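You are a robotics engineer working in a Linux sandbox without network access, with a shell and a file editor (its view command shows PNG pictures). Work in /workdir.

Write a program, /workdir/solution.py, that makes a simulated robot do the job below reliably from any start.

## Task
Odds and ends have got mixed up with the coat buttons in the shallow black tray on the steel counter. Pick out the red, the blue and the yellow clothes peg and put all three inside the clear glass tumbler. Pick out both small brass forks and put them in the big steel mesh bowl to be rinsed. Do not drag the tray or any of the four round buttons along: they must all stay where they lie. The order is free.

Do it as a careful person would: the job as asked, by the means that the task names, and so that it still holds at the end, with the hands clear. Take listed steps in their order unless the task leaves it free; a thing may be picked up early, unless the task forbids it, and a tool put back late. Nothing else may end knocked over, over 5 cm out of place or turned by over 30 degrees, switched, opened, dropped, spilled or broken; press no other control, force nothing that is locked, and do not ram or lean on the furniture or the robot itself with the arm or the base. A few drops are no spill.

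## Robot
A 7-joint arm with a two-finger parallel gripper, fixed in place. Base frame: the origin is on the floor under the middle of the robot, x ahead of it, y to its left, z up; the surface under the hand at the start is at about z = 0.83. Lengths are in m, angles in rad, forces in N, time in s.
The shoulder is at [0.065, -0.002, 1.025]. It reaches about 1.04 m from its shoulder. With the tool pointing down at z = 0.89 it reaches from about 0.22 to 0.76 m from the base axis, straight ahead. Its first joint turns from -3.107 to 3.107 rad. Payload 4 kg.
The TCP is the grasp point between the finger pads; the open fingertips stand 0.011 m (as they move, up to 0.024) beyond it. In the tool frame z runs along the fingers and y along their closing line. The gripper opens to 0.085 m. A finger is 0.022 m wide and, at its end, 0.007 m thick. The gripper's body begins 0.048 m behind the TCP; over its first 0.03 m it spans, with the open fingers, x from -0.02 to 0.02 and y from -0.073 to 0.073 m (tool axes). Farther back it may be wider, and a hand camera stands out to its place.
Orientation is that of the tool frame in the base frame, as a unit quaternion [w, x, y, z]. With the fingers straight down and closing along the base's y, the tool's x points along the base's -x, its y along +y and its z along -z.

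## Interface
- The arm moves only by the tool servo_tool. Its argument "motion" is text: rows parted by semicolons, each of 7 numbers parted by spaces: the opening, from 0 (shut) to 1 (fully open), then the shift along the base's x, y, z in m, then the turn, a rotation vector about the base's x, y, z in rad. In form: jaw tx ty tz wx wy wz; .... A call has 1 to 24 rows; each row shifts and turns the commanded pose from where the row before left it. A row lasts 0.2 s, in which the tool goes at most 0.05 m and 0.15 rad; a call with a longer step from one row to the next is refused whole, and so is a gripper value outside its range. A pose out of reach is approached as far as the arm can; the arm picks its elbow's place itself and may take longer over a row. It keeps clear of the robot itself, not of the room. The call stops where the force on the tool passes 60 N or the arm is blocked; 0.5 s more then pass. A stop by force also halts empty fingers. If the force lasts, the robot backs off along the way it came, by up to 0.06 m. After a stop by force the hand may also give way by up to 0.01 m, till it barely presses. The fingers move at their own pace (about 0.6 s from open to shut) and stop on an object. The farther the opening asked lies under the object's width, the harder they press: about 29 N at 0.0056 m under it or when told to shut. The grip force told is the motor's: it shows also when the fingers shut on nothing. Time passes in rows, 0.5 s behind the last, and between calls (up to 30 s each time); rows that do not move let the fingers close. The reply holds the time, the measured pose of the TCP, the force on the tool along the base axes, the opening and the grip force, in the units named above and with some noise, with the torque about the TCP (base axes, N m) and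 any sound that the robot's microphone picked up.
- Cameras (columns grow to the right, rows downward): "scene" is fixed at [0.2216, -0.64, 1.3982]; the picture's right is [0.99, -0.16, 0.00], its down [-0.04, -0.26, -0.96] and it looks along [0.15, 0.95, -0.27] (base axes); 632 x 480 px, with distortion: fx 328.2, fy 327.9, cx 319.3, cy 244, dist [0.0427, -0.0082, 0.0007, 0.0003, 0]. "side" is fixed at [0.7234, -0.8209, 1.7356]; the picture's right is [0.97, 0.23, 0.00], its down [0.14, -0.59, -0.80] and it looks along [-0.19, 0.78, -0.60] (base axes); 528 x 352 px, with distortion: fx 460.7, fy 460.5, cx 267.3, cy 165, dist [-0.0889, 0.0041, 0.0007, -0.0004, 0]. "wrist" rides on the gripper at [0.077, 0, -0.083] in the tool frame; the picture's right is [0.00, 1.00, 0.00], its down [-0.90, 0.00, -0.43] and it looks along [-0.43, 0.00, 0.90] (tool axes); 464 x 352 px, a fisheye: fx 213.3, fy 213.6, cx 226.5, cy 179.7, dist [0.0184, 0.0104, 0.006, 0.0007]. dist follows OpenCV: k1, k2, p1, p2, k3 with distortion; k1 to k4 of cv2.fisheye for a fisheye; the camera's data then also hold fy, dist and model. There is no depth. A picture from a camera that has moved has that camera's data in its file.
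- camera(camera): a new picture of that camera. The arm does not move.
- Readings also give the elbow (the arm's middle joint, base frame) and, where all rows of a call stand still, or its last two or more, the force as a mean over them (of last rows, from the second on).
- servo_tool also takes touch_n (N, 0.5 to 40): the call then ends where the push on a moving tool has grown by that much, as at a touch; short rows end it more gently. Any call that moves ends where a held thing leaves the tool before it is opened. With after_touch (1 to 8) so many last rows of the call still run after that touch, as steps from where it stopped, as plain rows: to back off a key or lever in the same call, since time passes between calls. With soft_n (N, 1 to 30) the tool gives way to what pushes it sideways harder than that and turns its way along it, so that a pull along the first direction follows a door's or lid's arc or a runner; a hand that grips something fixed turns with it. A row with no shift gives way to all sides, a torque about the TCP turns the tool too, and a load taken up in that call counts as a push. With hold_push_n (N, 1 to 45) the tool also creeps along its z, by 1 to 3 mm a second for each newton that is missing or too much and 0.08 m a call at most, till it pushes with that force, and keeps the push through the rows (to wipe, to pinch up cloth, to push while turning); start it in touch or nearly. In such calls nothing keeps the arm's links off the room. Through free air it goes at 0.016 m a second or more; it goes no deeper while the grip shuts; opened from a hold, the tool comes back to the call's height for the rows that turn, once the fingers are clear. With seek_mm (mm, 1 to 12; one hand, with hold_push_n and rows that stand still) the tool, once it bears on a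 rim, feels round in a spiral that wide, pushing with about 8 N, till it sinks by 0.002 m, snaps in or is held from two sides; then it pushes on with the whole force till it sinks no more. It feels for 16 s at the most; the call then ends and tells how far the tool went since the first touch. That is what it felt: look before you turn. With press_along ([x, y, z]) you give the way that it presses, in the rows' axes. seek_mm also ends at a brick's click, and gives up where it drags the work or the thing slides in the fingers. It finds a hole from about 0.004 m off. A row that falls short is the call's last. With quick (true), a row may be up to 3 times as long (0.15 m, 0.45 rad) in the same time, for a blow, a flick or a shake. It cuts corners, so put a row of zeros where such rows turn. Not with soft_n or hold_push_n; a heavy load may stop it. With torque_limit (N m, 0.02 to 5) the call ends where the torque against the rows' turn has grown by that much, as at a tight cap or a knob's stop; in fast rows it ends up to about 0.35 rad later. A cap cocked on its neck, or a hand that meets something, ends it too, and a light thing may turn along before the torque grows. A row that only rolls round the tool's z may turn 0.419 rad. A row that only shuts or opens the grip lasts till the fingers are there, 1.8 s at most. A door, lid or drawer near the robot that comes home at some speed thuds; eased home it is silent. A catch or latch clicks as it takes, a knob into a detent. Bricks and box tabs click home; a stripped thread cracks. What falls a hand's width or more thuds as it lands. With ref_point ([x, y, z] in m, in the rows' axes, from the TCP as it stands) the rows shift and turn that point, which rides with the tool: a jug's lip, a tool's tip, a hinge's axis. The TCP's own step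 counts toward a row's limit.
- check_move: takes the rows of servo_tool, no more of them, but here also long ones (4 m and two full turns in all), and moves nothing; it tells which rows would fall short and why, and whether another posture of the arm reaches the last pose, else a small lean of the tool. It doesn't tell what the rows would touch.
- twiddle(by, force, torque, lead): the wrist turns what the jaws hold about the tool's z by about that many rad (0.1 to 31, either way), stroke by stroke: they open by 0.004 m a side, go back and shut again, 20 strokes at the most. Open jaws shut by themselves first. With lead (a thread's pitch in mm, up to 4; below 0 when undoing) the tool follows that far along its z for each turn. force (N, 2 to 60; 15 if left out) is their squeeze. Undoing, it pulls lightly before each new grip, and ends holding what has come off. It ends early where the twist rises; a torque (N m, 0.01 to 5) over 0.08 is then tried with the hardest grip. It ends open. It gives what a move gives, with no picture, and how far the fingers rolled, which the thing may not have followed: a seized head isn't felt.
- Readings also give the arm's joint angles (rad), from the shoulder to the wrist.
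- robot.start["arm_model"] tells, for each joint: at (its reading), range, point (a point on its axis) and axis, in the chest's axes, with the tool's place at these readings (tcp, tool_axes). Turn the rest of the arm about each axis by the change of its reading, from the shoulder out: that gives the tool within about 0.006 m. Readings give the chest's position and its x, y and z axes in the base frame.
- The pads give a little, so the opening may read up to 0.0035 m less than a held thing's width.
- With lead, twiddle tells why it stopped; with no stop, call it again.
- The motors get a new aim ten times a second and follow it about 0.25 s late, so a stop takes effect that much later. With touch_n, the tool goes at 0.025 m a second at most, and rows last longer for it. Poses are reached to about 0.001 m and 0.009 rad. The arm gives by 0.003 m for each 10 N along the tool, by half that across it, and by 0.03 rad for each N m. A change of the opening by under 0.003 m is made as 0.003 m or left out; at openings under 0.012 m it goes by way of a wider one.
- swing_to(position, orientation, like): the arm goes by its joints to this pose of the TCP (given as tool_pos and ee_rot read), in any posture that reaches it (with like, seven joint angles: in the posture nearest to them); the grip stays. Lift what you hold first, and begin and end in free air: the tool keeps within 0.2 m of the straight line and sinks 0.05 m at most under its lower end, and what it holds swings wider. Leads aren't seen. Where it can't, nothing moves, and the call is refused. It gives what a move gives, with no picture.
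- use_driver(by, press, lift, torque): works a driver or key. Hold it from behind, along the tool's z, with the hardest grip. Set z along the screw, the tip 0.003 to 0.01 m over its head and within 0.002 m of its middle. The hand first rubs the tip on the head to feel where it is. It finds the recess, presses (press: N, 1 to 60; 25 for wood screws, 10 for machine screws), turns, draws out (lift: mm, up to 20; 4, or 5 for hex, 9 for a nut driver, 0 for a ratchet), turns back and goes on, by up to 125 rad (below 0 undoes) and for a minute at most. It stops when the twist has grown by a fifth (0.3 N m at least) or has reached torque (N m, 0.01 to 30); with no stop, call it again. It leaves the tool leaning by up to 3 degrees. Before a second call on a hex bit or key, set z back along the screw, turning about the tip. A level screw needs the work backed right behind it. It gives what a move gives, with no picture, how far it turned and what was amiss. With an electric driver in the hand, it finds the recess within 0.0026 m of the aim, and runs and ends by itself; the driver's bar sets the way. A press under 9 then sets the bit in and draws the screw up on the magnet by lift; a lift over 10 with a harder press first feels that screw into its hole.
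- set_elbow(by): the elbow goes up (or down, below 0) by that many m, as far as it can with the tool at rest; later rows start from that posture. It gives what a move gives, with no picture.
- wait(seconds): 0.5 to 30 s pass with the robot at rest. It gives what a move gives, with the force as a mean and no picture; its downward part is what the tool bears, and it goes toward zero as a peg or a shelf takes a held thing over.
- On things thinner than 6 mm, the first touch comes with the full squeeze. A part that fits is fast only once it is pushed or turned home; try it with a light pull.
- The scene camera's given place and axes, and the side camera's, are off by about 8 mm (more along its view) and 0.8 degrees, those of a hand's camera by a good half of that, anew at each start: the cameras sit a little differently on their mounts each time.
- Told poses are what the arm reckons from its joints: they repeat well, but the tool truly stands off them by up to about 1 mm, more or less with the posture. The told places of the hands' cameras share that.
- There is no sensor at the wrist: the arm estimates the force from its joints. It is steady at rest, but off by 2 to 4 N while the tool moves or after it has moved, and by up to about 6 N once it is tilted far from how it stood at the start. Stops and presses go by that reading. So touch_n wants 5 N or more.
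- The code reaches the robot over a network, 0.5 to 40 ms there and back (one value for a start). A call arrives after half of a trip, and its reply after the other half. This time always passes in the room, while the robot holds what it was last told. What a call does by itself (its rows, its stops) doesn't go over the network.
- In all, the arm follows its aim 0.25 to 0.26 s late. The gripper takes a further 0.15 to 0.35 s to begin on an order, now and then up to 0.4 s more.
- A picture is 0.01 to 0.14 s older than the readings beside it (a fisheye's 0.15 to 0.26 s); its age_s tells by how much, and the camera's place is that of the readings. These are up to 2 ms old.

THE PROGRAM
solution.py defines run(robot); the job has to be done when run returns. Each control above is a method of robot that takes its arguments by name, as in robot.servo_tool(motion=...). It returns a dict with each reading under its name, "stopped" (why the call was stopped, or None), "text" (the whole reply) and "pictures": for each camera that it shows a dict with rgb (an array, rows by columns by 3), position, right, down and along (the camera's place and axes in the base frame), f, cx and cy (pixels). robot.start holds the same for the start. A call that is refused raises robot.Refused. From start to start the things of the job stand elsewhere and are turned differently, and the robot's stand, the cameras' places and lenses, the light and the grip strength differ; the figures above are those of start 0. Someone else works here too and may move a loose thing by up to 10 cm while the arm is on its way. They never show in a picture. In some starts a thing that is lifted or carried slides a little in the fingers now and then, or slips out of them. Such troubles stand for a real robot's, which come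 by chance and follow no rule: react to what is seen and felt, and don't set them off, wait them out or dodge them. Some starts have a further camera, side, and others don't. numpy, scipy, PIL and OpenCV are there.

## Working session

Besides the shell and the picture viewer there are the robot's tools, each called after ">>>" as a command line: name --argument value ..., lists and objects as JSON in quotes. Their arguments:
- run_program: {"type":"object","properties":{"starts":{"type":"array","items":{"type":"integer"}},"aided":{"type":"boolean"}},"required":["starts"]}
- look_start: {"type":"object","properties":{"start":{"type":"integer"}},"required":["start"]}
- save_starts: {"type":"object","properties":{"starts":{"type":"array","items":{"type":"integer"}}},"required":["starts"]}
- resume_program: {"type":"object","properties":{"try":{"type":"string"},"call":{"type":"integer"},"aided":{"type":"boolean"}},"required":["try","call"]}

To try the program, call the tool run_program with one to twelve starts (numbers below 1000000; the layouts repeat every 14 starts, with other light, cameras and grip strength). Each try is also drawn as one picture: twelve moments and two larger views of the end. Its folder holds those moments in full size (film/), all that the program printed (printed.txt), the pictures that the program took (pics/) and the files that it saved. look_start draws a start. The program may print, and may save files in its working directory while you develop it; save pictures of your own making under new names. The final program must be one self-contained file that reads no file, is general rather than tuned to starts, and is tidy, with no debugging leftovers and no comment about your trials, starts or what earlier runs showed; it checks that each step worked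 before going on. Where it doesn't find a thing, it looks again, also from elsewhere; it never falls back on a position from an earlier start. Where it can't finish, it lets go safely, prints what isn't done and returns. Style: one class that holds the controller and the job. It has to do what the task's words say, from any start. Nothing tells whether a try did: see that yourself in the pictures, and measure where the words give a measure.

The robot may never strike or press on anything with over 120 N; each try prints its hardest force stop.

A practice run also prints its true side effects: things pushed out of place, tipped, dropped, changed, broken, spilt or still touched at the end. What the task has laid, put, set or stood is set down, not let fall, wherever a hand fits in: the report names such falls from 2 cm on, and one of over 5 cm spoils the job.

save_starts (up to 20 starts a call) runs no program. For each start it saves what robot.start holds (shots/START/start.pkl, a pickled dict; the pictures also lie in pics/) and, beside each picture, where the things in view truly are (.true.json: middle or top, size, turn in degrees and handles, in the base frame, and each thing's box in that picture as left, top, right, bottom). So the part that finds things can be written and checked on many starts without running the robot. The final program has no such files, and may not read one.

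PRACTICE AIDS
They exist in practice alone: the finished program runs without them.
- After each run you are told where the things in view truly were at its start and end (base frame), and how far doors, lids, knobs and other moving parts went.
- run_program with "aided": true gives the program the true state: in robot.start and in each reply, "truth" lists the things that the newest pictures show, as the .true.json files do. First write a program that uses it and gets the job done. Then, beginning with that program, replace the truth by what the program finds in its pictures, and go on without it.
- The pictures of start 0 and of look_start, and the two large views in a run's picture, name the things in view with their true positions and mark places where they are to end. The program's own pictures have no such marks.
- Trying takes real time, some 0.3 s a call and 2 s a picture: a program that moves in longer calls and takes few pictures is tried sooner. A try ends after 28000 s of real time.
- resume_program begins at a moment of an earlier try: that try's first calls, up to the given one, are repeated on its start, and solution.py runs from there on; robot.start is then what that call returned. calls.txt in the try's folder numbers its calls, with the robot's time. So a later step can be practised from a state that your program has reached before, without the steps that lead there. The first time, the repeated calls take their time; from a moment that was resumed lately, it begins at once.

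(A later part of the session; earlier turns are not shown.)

```bash
cd /workdir; ls -R runs | head -70; cat runs/002_start1/calls.txt | cut -c1-250; cut -c1-700 runs/002_start1/printed.txt | head -80
```

```text
runs:
002_start1

runs/002_start1:
calls.txt
film
film.png
log.pkl
pics
printed.txt
solution.py

runs/002_start1/film:
00_0s.png
01_0s.png
02_6s.png
03_6s.png
04_6s.png
05_8s.png
06_8s.png
07_12s.png
08_12s.png
09_12s.png
10_12s.png
11_12s.png

runs/002_start1/pics:
000_scene.json
000_scene.png
000_side.json
000_side.png
000_wrist.json
000_wrist.png
003_wrist.json
003_wrist.png
007_wrist.json
007_wrist.png
010_wrist.json
010_wrist.png
013_wrist.json
013_wrist.png
016_wrist.json
016_wrist.png
017_side.json
017_side.png
018_scene.json
018_scene.png
023_wrist.json
023_wrist.png
026_wrist.json
026_wrist.png
029_wrist.json
029_wrist.png
030_side.json
030_side.png
031_scene.json
031_scene.png
1 0.1 s check_move
2 3.7 s servo_tool
3 3.7 s camera
4 3.8 s check_move
5 5.7 s servo_tool
6 5.7 s camera
7 5.7 s check_move
8 6.5 s servo_tool
9 6.5 s camera
10 6.6 s check_move
11 7.3 s servo_tool
12 7.3 s camera
13 7.4 s check_move
14 8.1 s servo_tool
15 8.2 s camera
16 8.2 s camera
17 8.3 s camera
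18 8.3 s check_move
19 9.1 s servo_tool
20 9.1 s check_move
21 9.8 s servo_tool
22 9.9 s camera
23 9.9 s check_move
24 10.7 s servo_tool
25 10.7 s camera
26 10.7 s check_move
27 11.5 s servo_tool
28 11.5 s camera
29 11.6 s camera
30 11.6 s camera
/workdir/runs/002_start1 ['.link', 'solution.py', 'printed.txt', 'pics'] True ['Refused', '__class__', '__delattr__', '__dict__', '__dir__', '__doc__', '__eq__', '__firstlineno__', '__format__', '__ge__', '__getattr__', '__getattribute__', '__getstate__', '__gt__', '__hash__', '__init__', '__init_subclass__', '__le__', '__lt__', '__module__', '__ne__', '__new__', '__reduce__', '__reduce_ex__', '__repr__', '__setattr__', '__sizeof__', '__static_attributes__', '__str__', '__subclasshook__', '__weakref__', '_answer', '_n', 'start']
{'red clothes peg': {'name': 'red clothes peg', 'centre': [0.494, 0.077, 0.839], 'size': [0.072, 0.012, 0.011], 'yaw': -45.0, 'tilt': 0, 'foot_top_z': [0.834, 0.845]}, 'glass tumbler': {'name': 'glass tumbler', 'centre': [0.675, -0.13, 0.885], 'size': [0.062, 0.059, 0.11], 'yaw': 123.0, 'tilt': 0, 'foot_top_z': [0.83, 0.94]}, 'blue clothes peg': {'name': 'blue clothes peg', 'centre': [0.567, 0.013, 0.839], 'size': [0.072, 0.012, 0.011], 'yaw': 45.0, 'tilt': 0, 'foot_top_z': [0.834, 0.845]}, 'yellow clothes peg': {'name': 'yellow clothes peg', 'centre': [0.613, 0.194, 0.839], 'size': [0.072, 0.012, 0.011], 'yaw': 45.0, 'tilt': 0, 'foot_top_z': [0.834, 0.845]}, 'brass fruit fork': {'name': 'br
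CHECK {'stopped': None, 'text': 'every row is in reach', 'every row is in reach': '', 'truth': [{'name': 'red clothes peg', 'centre': [0.494, 0.077, 0.839], 'size': [0.072, 0.012, 0.011], 'yaw': -45.0, 'tilt': 0, 'foot_top_z': [0.834, 0.845]}, {'name': 'glass tumbler', 'centre': [0.675, -0.13, 0.885], 'size': [0.062, 0.059, 0.11], 'yaw': 123.0, 'tilt': 0, 'foot_top_z': [0.83, 0.94]}, {'name': 'blue clothes peg', 'centre': [0.567, 0.013, 0.839], 'size': [0.072, 0.012, 0.011], 'yaw': 45.0, 'tilt': 0, 'foot_top_z': [0.834, 0.845]}, {'name': 'yellow clothes peg', 'centre': [0.613, 0.194, 0.839], 'size': [0.072, 0.012, 0.011], 'yaw': 45.0, 'tilt': 0, 'foot_top_z': [0.834, 0.845]}, {'name': 'brass
t: 3.7
tool_pos: [0.558, 0.0922, 1.0998]
ee_rot: [0.0, 0.154, 0.988, -0.001]
wrist_force: [-0.7, 1.0, 1.0]
wrist_torque: [-0.38, -0.21, 0.05]
gripper_width: 0.0852
grip_force: 0.1
joint angles: [0.794, 0.775, 1.52, 1.094, -0.819, 1.869, -3.053]
elbow: [0.2779, 0.2051, 1.3209]
joints allow a turn about the tool's z of: [0.0, -6.283]
chest position: [-0.0001, 0.0, 1.0247]
chest axes: [[1.0, 0.0, 0.0], [0.0, 1.0, 0.0], [0.0, 0.0, 1.0]] []
err [ 1.11022302e-16 -2.46666667e-03 -2.00000000e-04] [-0.00197552  0.00031289  0.00490684]
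CHECK {'stopped': None, 'text': 'would fall short: row 3, 4 (row 3: joint 6, 7 at its end (1 is at the shoulder); short by 0.021 m and 0.105 rad; another posture of the arm reaches the last pose)', 'would fall short': 'row 3, 4 (row 3: joint 6, 7 at its end (1 is at the shoulder); short by 0.021 m and 0.105 rad; another posture of the arm reaches the last pose)', 'truth': [{'name': 'red clothes peg', 'centre': [0.494, 0.077, 0.839], 'size': [0.072, 0.012, 0.011], 'yaw': -45.0, 'tilt': 0, 'foot_top_z': [0.834, 0.845]}, {'name': 'glass tumbler', 'centre': [0.675, -0.13, 0.885], 'size': [0.062, 0.059, 0.11], 'yaw': 123.0, 'tilt': 0, 'foot_top_z': [0.83, 0.94]}, {'name': 'blue clothes peg', 'cen
t: 5.7
tool_pos: [0.557, 0.0943, 1.0464]
ee_rot: [-0.001, 0.278, 0.961, 0.0]
wrist_force: [-0.1, -0.3, 1.1]
wrist_torque: [0.13, -0.19, 0.05]
gripper_width: 0.0852
grip_force: 0.1
joint angles: [0.805, 1.084, 1.955, 1.251, -1.176, 2.051, -3.063]
elbow: [0.33, 0.2598, 1.2161]
out of reach, approached as far as the arm can: row 3 (row 3: joint 6, 7 at its end (1 is at the shoulder); short by 0.021 m and 0.105 rad)
joints allow a turn about the tool's z of: [0.0, -6.283]
chest position: [-0.0001, 0.0, 1.0247]
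chest axes: [[1.0, 0.0, 0.0], [0.0, 1.0, 0.0], [0.0, 0.0, 1.0]] []
err [-0.001      -0.00036667  0.0464    ] [0.00076664 0.00185082 0.2222081 ]
CHECK {'stopped': None, 'text': 'would fall short: row 1, 2, 3, 4, 5, 6, 7, 8, 9, 10, 11, 12, 13 (row 1: joint 6, 7 at its end (1 is at the shoulder); short by 0.003 m and 0.14 rad; another posture of the arm reaches the last pose)', 'would fall short': 'row 1, 2, 3, 4, 5, 6, 7, 8, 9, 10, 11, 12, 13 (row 1: joint 6, 7 at its end (1 is at the shoulder); short by 0.003 m and 0.14 rad; another posture of the arm reaches the last pose)', 'truth': [{'name': 'red clothes peg', 'centre': [0.494, 0.077, 0.839], 'size': [0.072, 0.012, 0.011], 'yaw': -45.0, 'tilt': 0, 'foot_top_z': [0.834, 0.845]}, {'name': 'glass tumbler', 'centre': [0.675, -0.13, 0.885], 'size': [0.062, 0.059, 0.11], 'yaw': 123.0, '
t: 6.5
tool_pos: [0.5564, 0.0932, 1.0454]
ee_rot: [0.001, 0.282, 0.959, 0.004]
wrist_force: [0.3, 0.5, 0.7]
wrist_torque: [-0.07, -0.13, 0.04]
gripper_width: 0.0852
grip_force: 0.1
joint angles: [0.808, 1.084, 1.957, 1.267, -1.18, 2.046, -3.063]
elbow: [0.3289, 0.2609, 1.2171]
out of reach, approached as far as the arm can: row 1 (row 1: joint 6, 7 at its end (1 is at the shoulder); short by 0.003 m and 0.14 rad)
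joints allow a turn about the tool's z of: [0.0, -6.283]
chest position: [-0.0001, 0.0, 1.0247]
chest axes: [[1.0, 0.0, 0.0], [0.0, 1.0, 0.0], [0.0, 0.0, 1.0]] []
err [-0.0016     -0.00146667  0.0454    ] [ 1.39155346e-03 -9.35156339e-03  1.78419319e+00]
CHECK {'stopped': None, 'text': 'would fall short: row 1, 2, 3, 4, 5, 6, 7, 8, 9, 10, 11, 12, 13 (row 1: joint 6, 7 at its end (1 is at the shoulder); short by 0.008 m and 0.14 rad; another posture of the arm reaches the last pose)', 'would fall short': 'row 1, 2, 3, 4, 5, 6, 7, 8, 9, 10, 11, 12, 13 (row 1: joint 6, 7 at its end (1 is at the shoulder); short by 0.008 m and 0.14 rad; another posture of the arm reaches the last pose)', 'truth': [{'name': 'red clothes peg', 'centre': [0.494, 0.077, 0.839], 'size': [0.072, 0.012, 0.011], 'yaw': -45.0, 'tilt': 0, 'foot_top_z': [0.834, 0.845]}, {'name': 'glass tumbler', 'centre': [0.675, -0.13, 0.885], 'size': [0.062, 0.059, 0.11], 'yaw': 123.0, '
t: 7.3
tool_pos: [0.5554, 0.0929, 1.0448]
ee_rot: [0.001, 0.282, 0.959, 0.004]
wrist_force: [0.2, 0.3, 0.4]
wrist_torque: [-0.08, -0.12, 0.04]
gripper_width: 0.0852
grip_force: 0.1
joint angles: [0.81, 1.084, 1.957, 1.274, -1.176, 2.044, -3.06]
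elbow: [0.329, 0.2612, 1.2161]
out of reach, approached as far as the arm can: row 1 (row 1: joint 6, 7 at its end (1 is at the shoulder); short by 0.008 m and 0.14 rad)
joints allow a turn about the tool's z of: [0.0, -6.283]
chest position: [-0.0001, 0.0, 1.0247]
chest axes: [[1.0, 0.0, 0.0], [0.0, 1.0, 0.0], [0.0, 0.0, 1.0]] []
err [-0.0026     -0.00176667  0.1148    ] [ 1.39155346e-03 -9.35156339e-03  1.78419319e+00]
CHECK {'stopped': None, 'text': 'would fall short: row 1, 2, 3, 4, 5, 6, 7, 8, 9, 10, 11, 12, 13 (row 1: joint 6, 7 at its end (1 is at the shoulder); short by 0.012 m and 0.122 rad; another posture of the arm reaches the last pose)', 'would fall short': 'row 1, 2, 3, 4, 5, 6, 7, 8, 9, 10, 11, 12, 13 (row 1: joint 6, 7 at its end (1 is at the shoulder); short by 0.012 m and 0.122 rad; another posture of the arm reaches the last pose)', 'truth': [{'name': 'red clothes peg', 'centre': [0.494, 0.077, 0.839], 'size': [0.072, 0.012, 0.011], 'yaw': -45.0, 'tilt': 0, 'foot_top_z': [0.834, 0.845]}, {'name': 'glass tumbler', 'centre': [0.675, -0.13, 0.885], 'size': [0.062, 0.059, 0.11], 'yaw': 123.0,
t: 8.1
tool_pos: [0.5551, 0.0921, 1.0439]
ee_rot: [0.005, 0.287, 0.958, 0.002]
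wrist_force: [0.2, -0.1, 1.1]
wrist_torque: [-0.01, -0.12, 0.01]
gripper_width: 0.0852
grip_force: 0.0
joint angles: [0.817, 1.087, 1.963, 1.283, -1.175, 2.037, -3.063]
elbow: [0.327, 0.2639, 1.2148]
out of reach, approached as far as the arm can: row 1 (row 1: joint 6, 7 at its end (1 is at the shoulder); short by 0.012 m and 0.122 rad)
joints allow a turn about the tool's z of: [0.0, -6.283]
chest position: [-0.0001, 0.0, 1.0247]
chest axes: [[1.0, 0.0, 0.0], [0.0, 1.0, 0.0], [0.0, 0.0, 1.0]] []
err [-0.0119  0.0791  0.1539] [-0.00881934 -0.00860685  1.77402794]
CHECK {'stopped': None, 'text': 'would fall short: row 1, 2, 3, 4, 5, 6, 7, 8, 9, 10, 11, 12, 13 (row 1: joint 6, 7 at its end (1 is at the shoulder); short by 0.005 m and 0.122 rad; another posture of the arm reaches the last pose)', 'would fall short': 'row 1, 2, 3, 4, 5, 6, 7, 8, 9, 10, 11, 12, 13 (row 1: joint 6, 7 at its end (1 is at the shoulder); short by 0.005 m and 0.122 rad; another posture of the arm reaches the last pose)', 'truth': [{'name': 'red clothes peg', 'centre': [0.494, 0.077, 0.839], 'size': [0.072, 0.012, 0.011], 'yaw': -45.0, 'tilt': 0, 'foot_top_z': [0.834, 0.845]}, {'name': 'glass tumbler', 'centre': [0.675, -0.13, 0.885], 'size': [0.062, 0.059, 0.11], 'yaw': 123.0,
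t: 9.1
tool_pos: [0.5542, 0.0916, 1.0435]
ee_rot: [0.005, 0.291, 0.957, 0.002]
```

View /workdir/runs/002_start1/film.png

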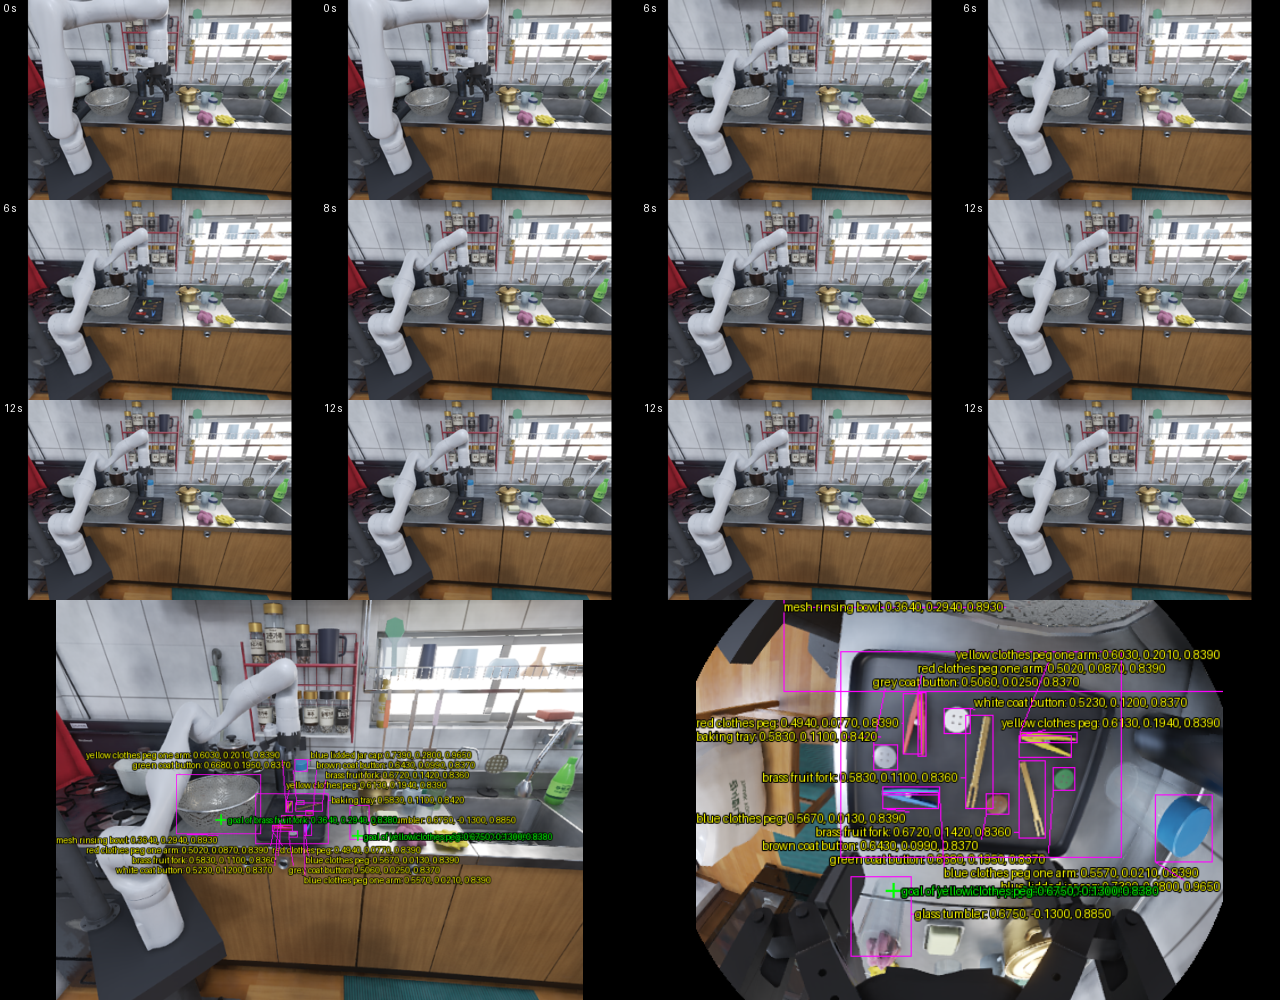

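```bash
cd /workdir; cat > dev/lib.py <<'EOF'
import numpy as np, cv2, pickle, os, time
from scipy.spatial.transform import Rotation as Rot
UP=np.array([0,0,1.])
def pose(r):
    return np.array(r['tool_pos']), Rot.from_quat(np.roll(r['ee_rot'],-1)).as_matrix()
def ori(h, tilt=0.0):
    d=np.array([np.cos(h),np.sin(h),0])
    z=np.sin(tilt)*d-np.cos(tilt)*UP; x=np.cos(tilt)*d+np.sin(tilt)*UP
    return np.column_stack([x,np.cross(z,x),z])
def wrap(a): return (a+np.pi)%(2*np.pi)-np.pi
def rodr(ax,a):
    K=np.array([[0,-ax[2],ax[1]],[ax[2],0,-ax[0]],[-ax[1],ax[0],0]])
    return np.eye(3)+np.sin(a)*K+(1-np.cos(a))*K@K
class Arm:
    def __init__(s,start):
        m=start['arm_model']; s.q0=np.array(m['at']); s.lim=np.array(m['range'])
        c=np.array(start['chest position']); A=np.array(start['chest axes']).T
        s.pt=np.array(m['point'])@A.T+c; s.ax=np.array(m['axis'])@A.T
        s.ax/=np.linalg.norm(s.ax,axis=1)[:,None]
        s.tcp=A@np.array(m['tcp'])+c; s.R=A@np.array(m['tool_axes']).T
    def fk(s,q):
        R=np.eye(3); t=np.zeros(3); P=[];A=[]
        for i in range(7):
            P.append(R@s.pt[i]+t); A.append(R@s.ax[i])
            r=rodr(s.ax[i],q[i]-s.q0[i]); t=t+R@(s.pt[i]-r@s.pt[i]); R=R@r
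        return R@s.tcp+t,R@s.R,np.array(P),np.array(A)
    def ik(s,p,R,q=None,q3=0.0):
        if q is None:
            az=np.arctan2(p[1],p[0]-0.06); h=np.arctan2(R[1,0],R[0,0])
            q=np.array([az,0.6,0,1.3,0,1.2,wrap(h-az)])
        q=np.array(q,float); q[2]=q3
        for it in range(60):
            p1,R1,P,A=s.fk(q)
            e=np.r_[p-p1,0.3*Rot.from_matrix(R@R1.T).as_rotvec()]
            if np.linalg.norm(e)<1e-4: return q,True
            J=np.vstack([np.cross(A,p1-P).T,0.3*A.T]); J[:,2]=0
            dq=J.T@np.linalg.solve(J@J.T+1e-4*np.eye(6),e)
            q+=dq*min(1,0.4/np.abs(dq).max())
        return q,False
def project(c,P):
    P=np.asarray(P,float)-c['position']
    x,y,z=P@c['right'],P@c['down'],P@c['along']; k=c['dist']
    if c['model']=='fisheye':
        r=np.hypot(x,y)+1e-12; th=np.arctan2(r,z); t2=th*th
        sc=th*(1+t2*(k[0]+t2*(k[1]+t2*(k[2]+t2*k[3]))))/r
        u,v=x*sc,y*sc
    else:
        x=x/z;y=y/z; r2=x*x+y*y; sc=1+r2*(k[0]+r2*(k[1]+r2*k[4]))
        u=x*sc+2*k[2]*x*y+k[3]*(r2+2*x*x); v=y*sc+k[2]*(r2+2*y*y)+2*k[3]*x*y
    return np.stack([c['f']*u+c['cx'],c['fy']*v+c['cy']],-1)
def ortho(c,cen,z,half,res,h=0.0):
    g=np.arange(-half,half,res)+res/2
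    a,b=np.meshgrid(g,-g)
    P=np.stack([cen[0]+a*np.cos(h)-b*np.sin(h),cen[1]+a*np.sin(h)+b*np.cos(h),np.full_like(a,z)],-1)
    uv=project(c,P).astype(np.float32)
    return cv2.remap(c['rgb'],uv[...,0],uv[...,1],cv2.INTER_CUBIC)
class X:
    def __init__(s,robot):
        s.r=robot; s.last=robot.start; s.jaw=1.0; s.log=[]; s.arm=Arm(robot.start) if 'arm_model' in robot.start else None
        s.T={}
        s.truth(robot.start)
    def truth(s,r):
        for t in r.get('truth',[]):
            n=t['name']
            if 'fork' in n:
                k=[m for m in ('fork0','fork1') if m in s.T and np.linalg.norm(np.array(s.T[m]['centre'])-t['centre'])<0.03]
                n=k[0] if k else ('fork0' if 'fork0' not in s.T else 'fork1')
            s.T[n]=t
    def say(s,tag=''):
        r=s.last
        print(tag,r['t'],r['tool_pos'],'F',r['wrist_force'],'w',r['gripper_width'],r['grip_force'],'q',r['joint angles'],r['stopped'],[l for l in r['text'].split('\n') if l.split(':')[0] not in ('t','tool_pos','ee_rot','wrist_force','wrist_torque','gripper_width','grip_force','joint angles','elbow','chest position','chest axes',"joints allow a turn about the tool's z of")])
    def send(s,rows,**k):
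        for i in range(0,len(rows),24):
            m=';'.join(' '.join('%.5f'%v for v in r) for r in rows[i:i+24])
            s.last=s.r.servo_tool(motion=m,**k)
            if s.last['stopped']: break
        s.say('mv')
    def go(s,p,R,step=0.045,turn=0.14,**k):
        p=np.array(p); p0,R0=pose(s.last)
        w=Rot.from_matrix(R@R0.T).as_rotvec(); d=p-p0
        n=int(max(1,np.ceil(np.linalg.norm(d)/step),np.ceil(np.linalg.norm(w)/turn)))
        s.send([[s.jaw,*(d/n),*(w/n)]]*n,**k)
        p1,R1=pose(s.last)
        print('   err',(p1-p).round(4),Rot.from_matrix(R1@R.T).as_rotvec().round(3))
    def grip(s,w,n=1):
        s.jaw=w/0.085; s.send([[s.jaw,0,0,0,0,0,0]]*n)
    def swing(s,p,R):
        q,ok=s.arm.ik(np.array(p),R); print('ik',q.round(2),ok)
        s.last=s.r.swing_to(position=list(map(float,p)),orientation=list(map(float,np.roll(Rot.from_matrix(R).as_quat(),1))),like=list(map(float,q)))
        s.say('swing')
    def pic(s,tag,cam='wrist'):
        r=s.r.camera(camera=cam); s.log.append((tag,r)); s.truth(r); return r
    def save(s): pickle.dump(s.log,open('log.pkl','wb'))
EOF
cat > solution.py <<'EOF'
import sys; sys.path.insert(0,'/workdir/dev')
from lib import *
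def run(robot):
    x=X(robot); T=x.T
    g=np.array(T['glass tumbler']['centre']); b=np.array(T['mesh rinsing bowl']['centre'])
    c=(np.array(T['red clothes peg']['centre'])+np.array(T['yellow clothes peg']['centre'])+np.array(T['blue clothes peg']['centre']))/3
    h=np.radians(T['blue clothes peg']['yaw'])
    d=np.array([np.cos(h),np.sin(h),0])
    x.swing([c[0]-.05,c[1]-.05,1.12],ori(h))
    x.pic('a')
    x.go([c[0],c[1],1.0],ori(h))
    x.pic('b')
    x.go([c[0],c[1],1.0],ori(h-np.pi/2))
    x.pic('c')
    x.go([c[0],c[1],0.93],ori(h))
    x.pic('d')
    p=np.array(T['blue clothes peg']['centre'])
    x.go([p[0],p[1],0.88],ori(h))
    x.pic('e'); x.pic('e','side'); x.pic('e','scene')
    x.go([p[0],p[1],1.05],ori(h))
    x.go([g[0]-.05*d[0],g[1]-.05*d[1],1.05],ori(h))
    x.pic('f')
    x.go([g[0]-.05*d[0],g[1]-.05*d[1],0.99],ori(h))
    x.pic('g')
    x.go([g[0]-.1*d[0],g[1]-.1*d[1],0.99],ori(h,0.8))
    x.grip(0.0)
    x.pic('h'); x.pic('h','side'); x.pic('h','scene')
    x.save()
EOF
```

```text
(no output)
```

>>> run_program --starts '[1]' --aided true

```text
start 1: the program ran to its end; ended at 27 s after 22 calls; force stops 0; side effects: none; picture: runs/003_start1/film.png
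truly, at the start (base frame, m): red clothes peg middle [0.494, 0.077, 0.839], turned -45.0 degrees; glass tumbler middle [0.675, -0.13, 0.885], turned 123.0 degrees; blue clothes peg middle [0.567, 0.013, 0.839], turned 45.0 degrees; yellow clothes peg middle [0.613, 0.194, 0.839], turned 45.0 degrees; brass fruit fork middle [0.672, 0.142, 0.836], turned -15.0 degrees; mesh rinsing bowl middle [0.364, 0.294, 0.893], turned -45.0 degrees; brass fruit fork middle [0.583, 0.11, 0.836], turned -45.0 degrees; grey coat button middle [0.506, 0.025, 0.837], turned -45.0 degrees; white coat button middle [0.523, 0.12, 0.837], turned -45.0 degrees; brown coat button middle [0.643, 0.099, 0.837], turned -45.0 degrees; green coat button middle [0.668, 0.195, 0.837], turned -45.0 degrees; blue clothes peg one arm middle [0.557, 0.021, 0.839], turned to -0.0 degrees (shut 0.0, open 24.0)
truly, at the end (base frame, m): red clothes peg middle [0.494, 0.077, 0.839], turned -45.0 degrees; glass tumbler middle [0.675, -0.13, 0.885], turned 123.0 degrees; blue clothes peg middle [0.567, 0.013, 0.839], turned 45.0 degrees; yellow clothes peg middle [0.613, 0.194, 0.839], turned 45.0 degrees; brass fruit fork middle [0.672, 0.142, 0.836], turned -15.0 degrees; mesh rinsing bowl middle [0.364, 0.294, 0.893], turned -45.0 degrees; brass fruit fork middle [0.583, 0.11, 0.836], turned -45.0 degrees; grey coat button middle [0.506, 0.025, 0.837], turned -45.0 degrees; white coat button middle [0.523, 0.12, 0.837], turned -45.0 degrees; brown coat button middle [0.643, 0.099, 0.837], turned -45.0 degrees; green coat button middle [0.668, 0.195, 0.837], turned -45.0 degrees; pink scouring wad middle [0.787, -0.267, 0.858]; blue clothes peg one arm middle [0.557, 0.021, 0.839], turned to -0.0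 degrees (shut 0.0, open 24.0); dish soap block middle [0.834, -0.141, 0.848], turned -45.0 degrees; soap dish middle [0.834, -0.141, 0.838], turned -45.0 degrees; red clothes peg one arm middle [0.502, 0.087, 0.839], turned to -0.0 degrees (shut 0.0, open 24.0)
truly, parts that move: blue clothes peg one arm turns from 0 (shut) to 24 (open) degrees: -0 at the start, -0 to -0 on the way, -0 at the end; red clothes peg one arm turns from 0 (shut) to 24 (open) degrees: -0 at the start, -0 to -0 on the way, -0 at the end; yellow clothes peg one arm turns from 0 (shut) to 24 (open) degrees: -0 at the start, -0 to -0 on the way, -0 at the end
ik [ 0.1   0.33  0.    1.22 -0.    1.59  0.69] True
swing 9.6 [0.5081, 0.0443, 1.1203] F [0.5, -2.2, 0.0] w 0.0852 0.1 q [0.087, 0.328, -0.01, 1.222, 0.003, 1.59, 0.686] None []
mv 11.0 [0.5577, 0.0951, 0.9993] F [-0.7, 0.3, 0.6] w 0.0852 0.1 q [0.168, 0.508, -0.03, 1.333, 0.016, 1.302, 0.585] None []
   err [-0.0003  0.0004 -0.0007] [-0.001  0.002 -0.001]
mv 14.0 [0.5579, 0.095, 1.0009] F [0.7, -1.0, 0.7] w 0.0852 0.1 q [0.394, 0.513, 0.349, 1.342, -0.176, 1.316, -0.827] None []
   err [-0.0001  0.0003  0.0009] [ 0.002 -0.001 -0.   ]
mv 17.0 [0.5579, 0.0954, 0.9301] F [-0.2, -0.8, 1.2] w 0.0852 0.0 q [0.162, 0.569, -0.042, 1.463, 0.028, 1.112, 0.578] None []
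   err [-0.0001  0.0007  0.0001] [-0.003  0.003  0.003]
mv 18.2 [0.5674, 0.0129, 0.8798] F [-1.3, -0.5, 0.8] w 0.0852 0.2 q [-0.003, 0.628, -0.04, 1.539, 0.024, 0.972, 0.744] None []
   err [ 0.0004 -0.0001 -0.0002] [ 0.003 -0.003  0.   ]
mv 19.7 [0.566, 0.0124, 1.0498] F [0.1, -1.2, 0.0] w 0.0852 0.1 q [-0.007, 0.476, -0.047, 1.22, 0.023, 1.44, 0.745] None []
   err [-0.001  -0.0006 -0.0002] [-0.    -0.004  0.   ]
mv 21.9 [0.6399, -0.1635, 1.0504] F [0.0, -0.4, 0.3] w 0.0852 0.0 q [-0.281, 0.764, -0.012, 0.707, 0.01, 1.674, 1.056] None []
   err [0.0003 0.0019 0.0004] [ 0.     0.004 -0.001]
mv 23.7 [0.6402, -0.1668, 0.9898] F [-0.5, -0.2, 0.9] w 0.0852 0.2 q [-0.288, 0.766, -0.017, 0.895, 0.014, 1.484, 1.058] None []
   err [ 0.0006 -0.0014 -0.0002] [ 0.     0.004 -0.001]
mv 25.6 [0.6042, -0.2006, 0.9895] F [0.8, -0.1, 1.8] w 0.0852 0.0 q [-0.967, 0.684, -0.375, 1.435, -0.658, 1.063, 1.798] None []
   err [-0.0001  0.0001 -0.0005] [-0.    -0.005  0.   ]
mv 27.2 [0.6043, -0.2005, 0.9895] F [0.9, -0.1, 2.0] w 0.0 14.6 q [-0.967, 0.684, -0.375, 1.435, -0.658, 1.063, 1.798] None ['mean force: [0.83, -0.07, 2.0]']
```

```bash
cd /workdir; cat > dev/mont.py <<'EOF'
import sys,glob,cv2,numpy as np
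def mont(ims,cols,out):
    H=max(i.shape[0] for i in ims); W=max(i.shape[1] for i in ims)
    ims=[cv2.copyMakeBorder(i,0,H-i.shape[0],0,W-i.shape[1],cv2.BORDER_CONSTANT) for i in ims]
    while len(ims)%cols: ims.append(np.zeros_like(ims[0]))
    cv2.imwrite(out,np.vstack([np.hstack(ims[i:i+cols]) for i in range(0,len(ims),cols)]))
if __name__=='__main__':
    sc=float(sys.argv[1]); cols=int(sys.argv[2]); ims=[]
    for f in sys.argv[3:]:
        im=cv2.resize(cv2.imread(f),None,fx=sc,fy=sc,interpolation=cv2.INTER_CUBIC if sc>1 else cv2.INTER_AREA)
        cv2.putText(im,f.split('/')[-1][:-4],(3,14),0,0.5,(0,255,255),1); ims.append(im)
    mont(ims,cols,'/workdir/dev/m.png')
EOF
ls runs/003_start1/pics/*.png; python3 dev/mont.py 1.3 3 $(ls runs/003_start1/pics/*wrist.png | tail -8)
```

```text
runs/003_start1/pics/000_scene.png
runs/003_start1/pics/000_side.png
runs/003_start1/pics/000_wrist.png
runs/003_start1/pics/003_wrist.png
runs/003_start1/pics/005_wrist.png
runs/003_start1/pics/007_wrist.png
runs/003_start1/pics/010_wrist.png
runs/003_start1/pics/012_wrist.png
runs/003_start1/pics/013_side.png
runs/003_start1/pics/014_scene.png
runs/003_start1/pics/017_wrist.png
runs/003_start1/pics/020_wrist.png
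runs/003_start1/pics/023_wrist.png
runs/003_start1/pics/024_side.png
runs/003_start1/pics/025_scene.png
```

View /workdir/dev/m.png

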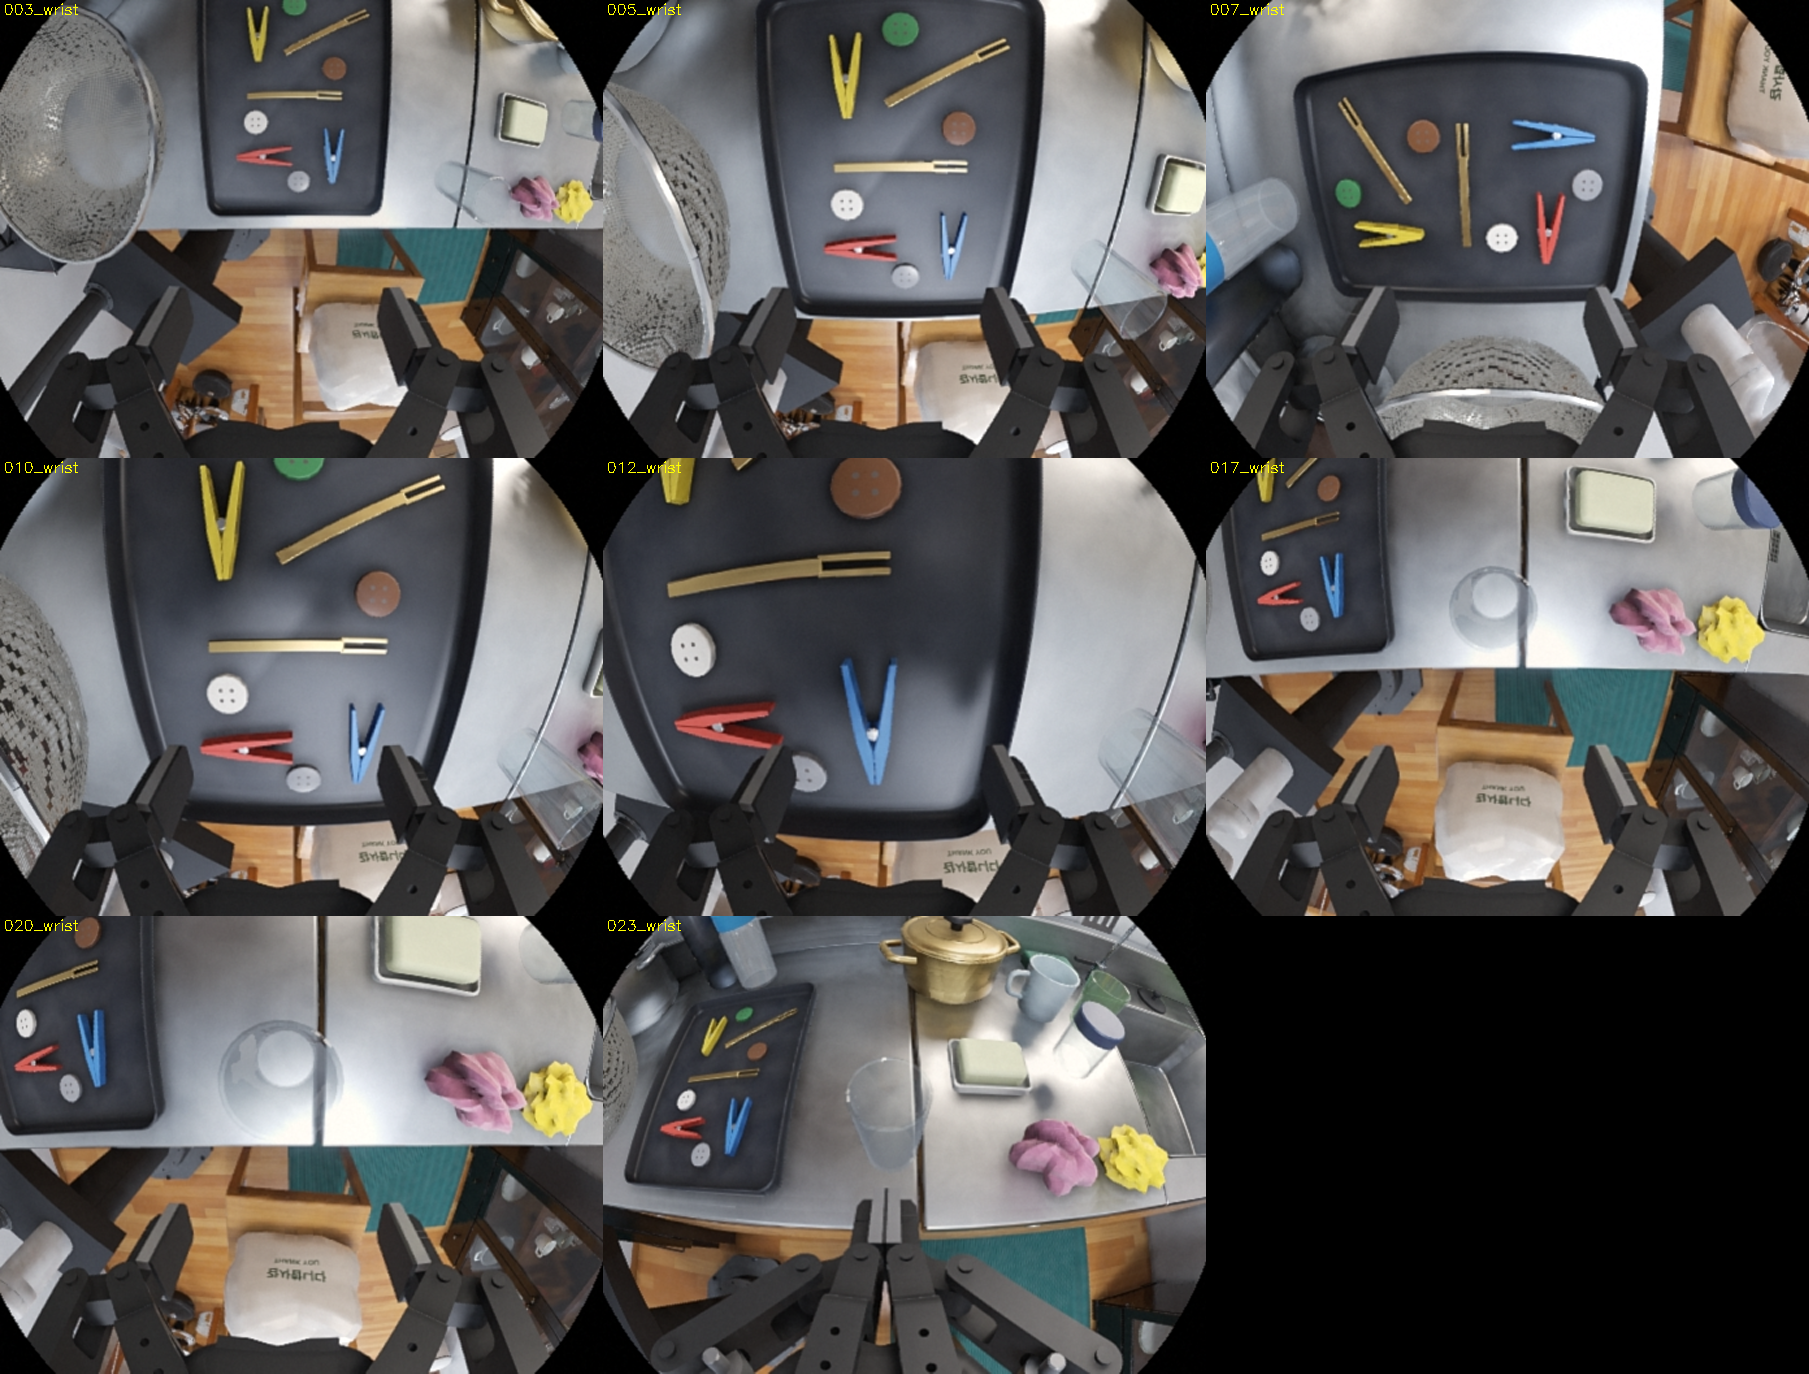

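```bash
cd /workdir; cat > dev/t1.py <<'EOF'
from lib import *
from mont import mont
L=pickle.load(open('/workdir/runs/003_start1/log.pkl','rb'))
W={t:r['pictures']['wrist'] for t,r in L if 'wrist' in r['pictures']}
ims=[]
def grid(im,half,res):
    im=im[...,::-1].copy(); n=im.shape[0]
    for k in np.arange(-half,half+1e-6,0.01):
        i=int(round((k+half)/res)); 
        cv2.line(im,(i,0),(i,12),(0,255,255),1); cv2.line(im,(0,i),(12,i),(0,255,255),1)
    cv2.drawMarker(im,(n//2,n//2),(0,255,0),0,10)
    return im
ims.append(grid(ortho(W['e'],[0.567,0.013],0.845,0.05,0.0002,np.radians(45)),0.05,0.0002))
ims.append(grid(ortho(W['d'],[0.613,0.194],0.845,0.05,0.0002,np.radians(45)),0.05,0.0002))
ims.append(grid(ortho(W['e'],[0.583,0.11],0.838,0.07,0.00028,np.radians(-45)),0.07,0.00028))
for t,r in L:
    if 'side' in r['pictures']:
        c=r['pictures']['side']; u=project(c,np.array(r['tool_pos'])+[0,0,0.06]).astype(int)
        im=cv2.copyMakeBorder(c['rgb'][...,::-1],100,100,100,100,0)
        ims.append(cv2.resize(im[u[1]:u[1]+200,u[0]:u[0]+200],(500,500),interpolation=cv2.INTER_CUBIC))
    if 'scene' in r['pictures'] and t=='h':
        c=r['pictures']['scene']; u=project(c,np.array(r['tool_pos'])+[0,0,0.06]).astype(int)
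        im=cv2.copyMakeBorder(c['rgb'][...,::-1],100,100,100,100,0)
        ims.append(cv2.resize(im[u[1]:u[1]+200,u[0]:u[0]+200],(500,500),interpolation=cv2.INTER_CUBIC))
mont(ims,3,'/workdir/dev/m.png')
EOF
cd dev; python3 t1.py
```

```text
Traceback (most recent call last):
  File "/workdir/dev/t1.py", line 18, in <module>
    c=r['pictures']['side']; u=project(c,np.array(r['tool_pos'])+[0,0,0.06]).astype(int)
                                                  ~^^^^^^^^^^^^
KeyError: 'tool_pos'
```

View /workdir/dev/m.png

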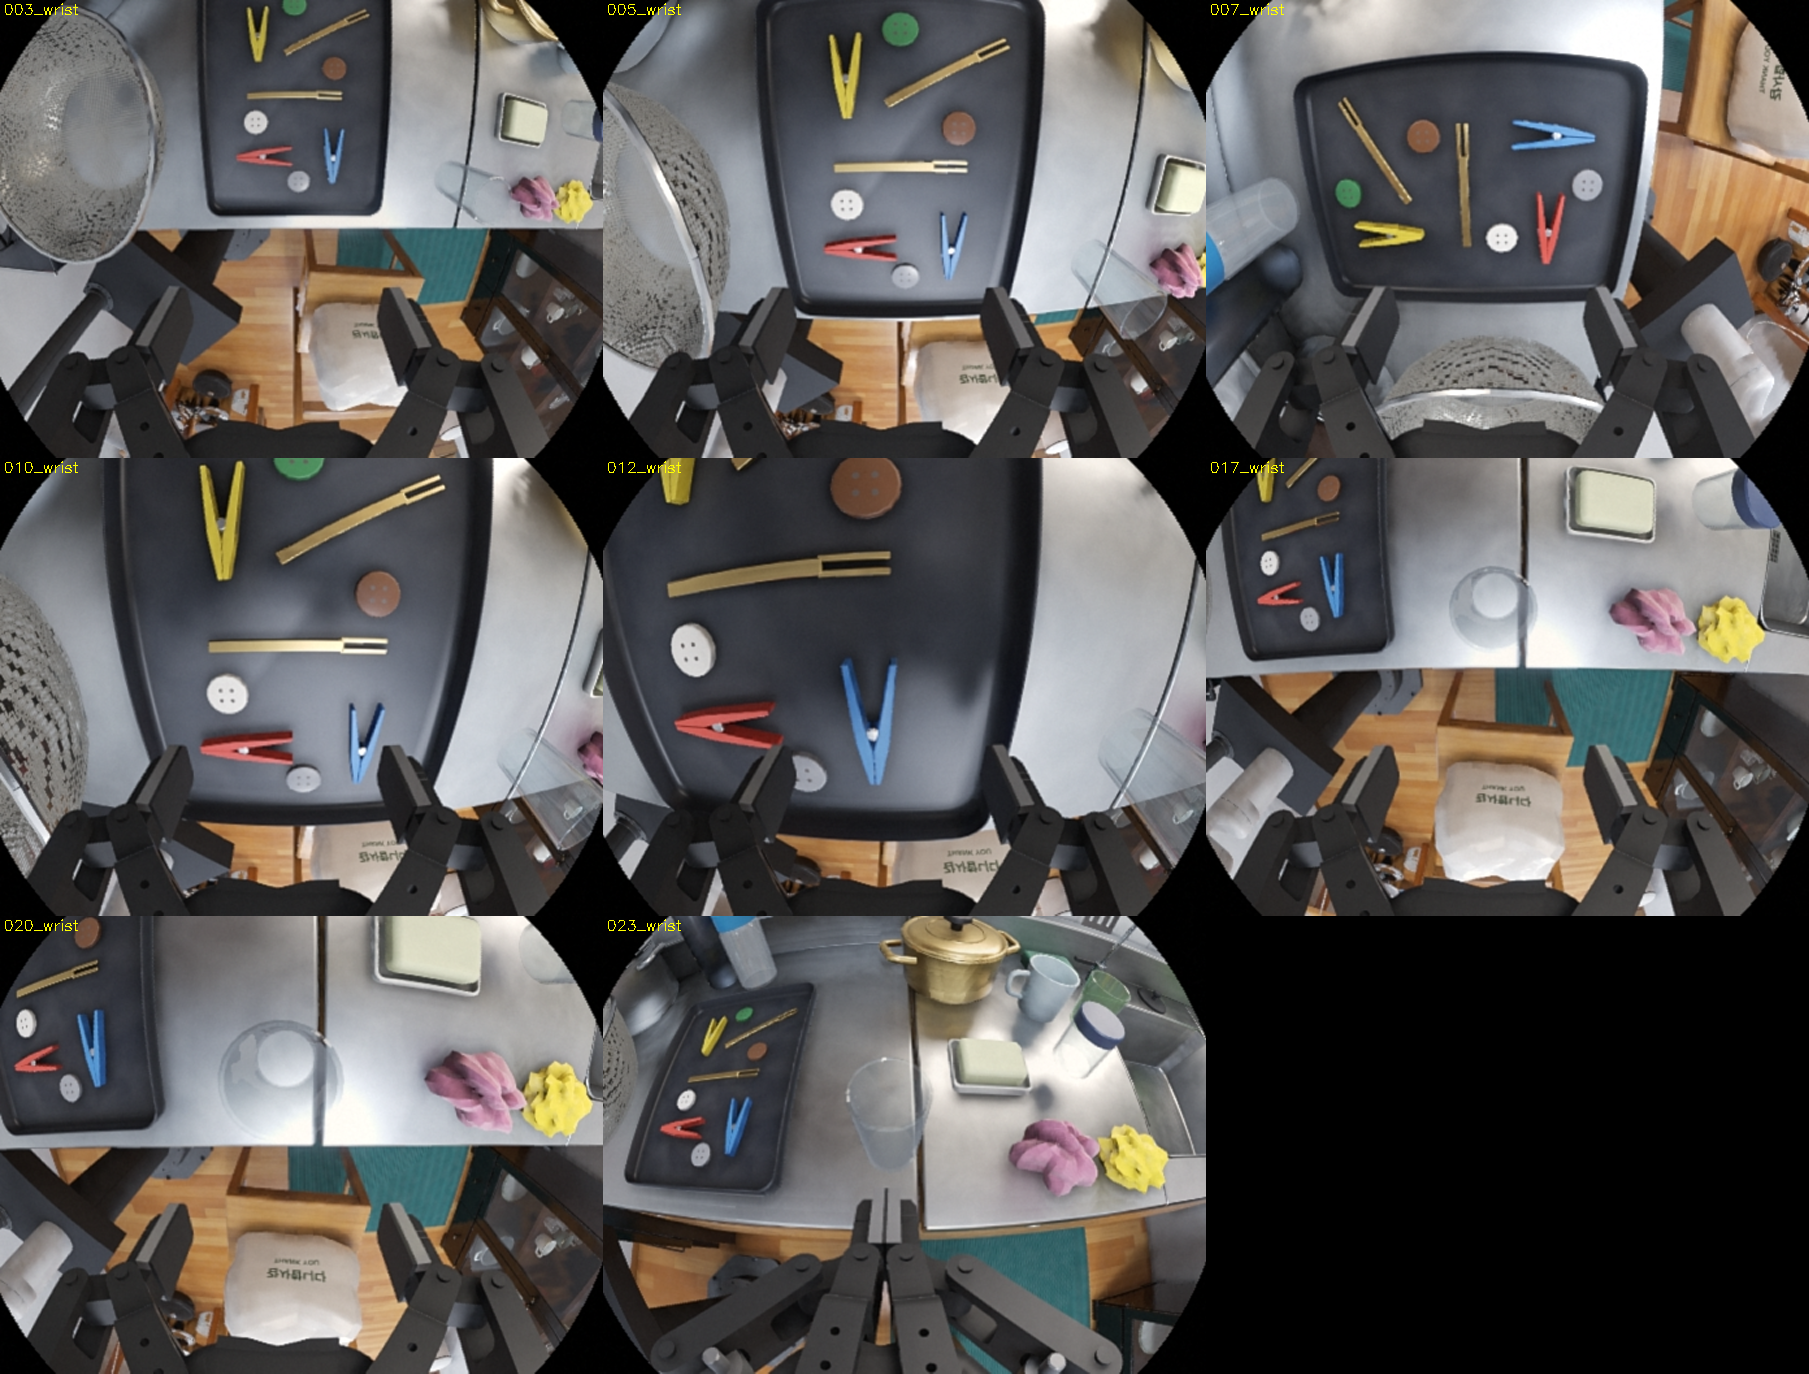

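```bash
cd /workdir/dev; sed -i "s/np.array(r\['tool_pos'\])/(lambda w:w['position'])(W[t])/g; s/+\[0,0,0.06\]/+[-.04,-.04,0.0]/g" t1.py; python3 t1.py; python3 -c "
import pickle
L=pickle.load(open('/workdir/runs/003_start1/log.pkl','rb')); print(L[0][1].keys(), L[0][1]['text'])"
```

```text
dict_keys(['stopped', 'text', 'taken', 'truth', 'pictures']) taken
```

View /workdir/dev/m.png

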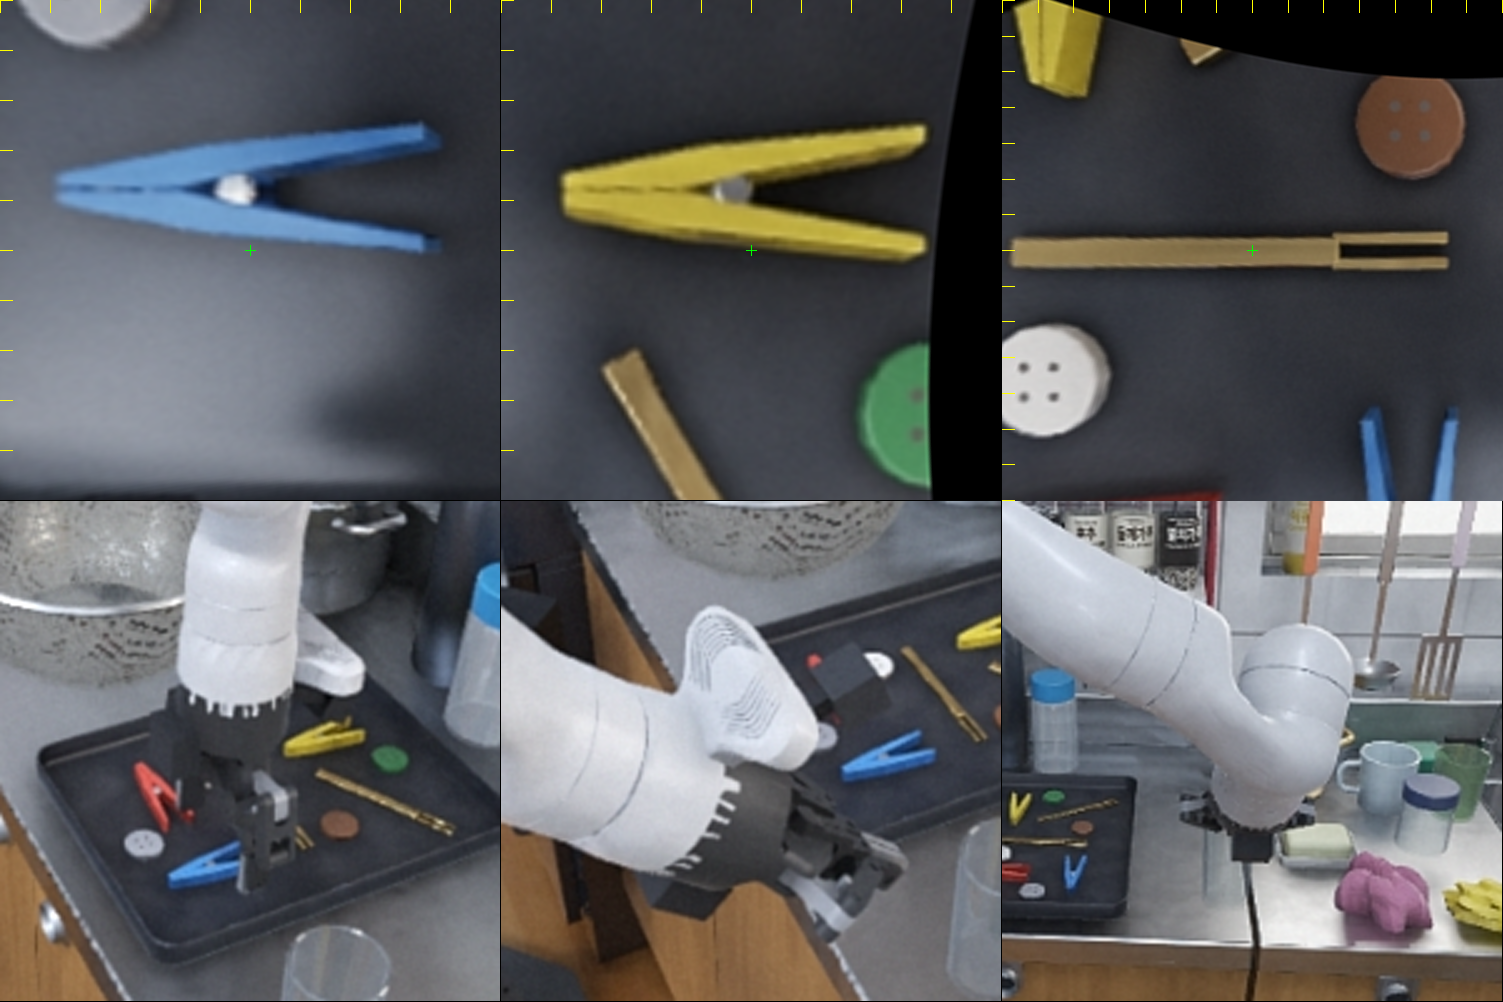

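```bash
cd /workdir; cat > solution.py <<'EOF'
import sys; sys.path.insert(0,'/workdir/dev')
from lib import *
def run(robot):
    x=X(robot); T=x.T
    c=robot.start['pictures']['side']
    p=c['position']+0.42*c['along']+0.09*c['down']
    print(p,c['along'])
    h=np.arctan2(c['right'][1],c['right'][0])
    R=np.column_stack([c['right'],np.cross(c['down'],c['right']),c['down']])
    x.swing(p,ori(h))
    x.go(p,R)
    out=[]
    def shot(t):
        r=x.pic(t,'side'); out.append((t,pose(x.last),r['pictures']['side'],x.last['gripper_width']))
    shot('open')
    x.grip(0.015); shot('15')
    x.go(p,R@Rot.from_rotvec([0,0,np.pi/2]).as_matrix()); shot('15b')
    x.grip(0.03); shot('30b')
    x.grip(0.085); shot('85b')
    pickle.dump(out,open('log.pkl','wb'))
EOF
```

```text
(no output)
```

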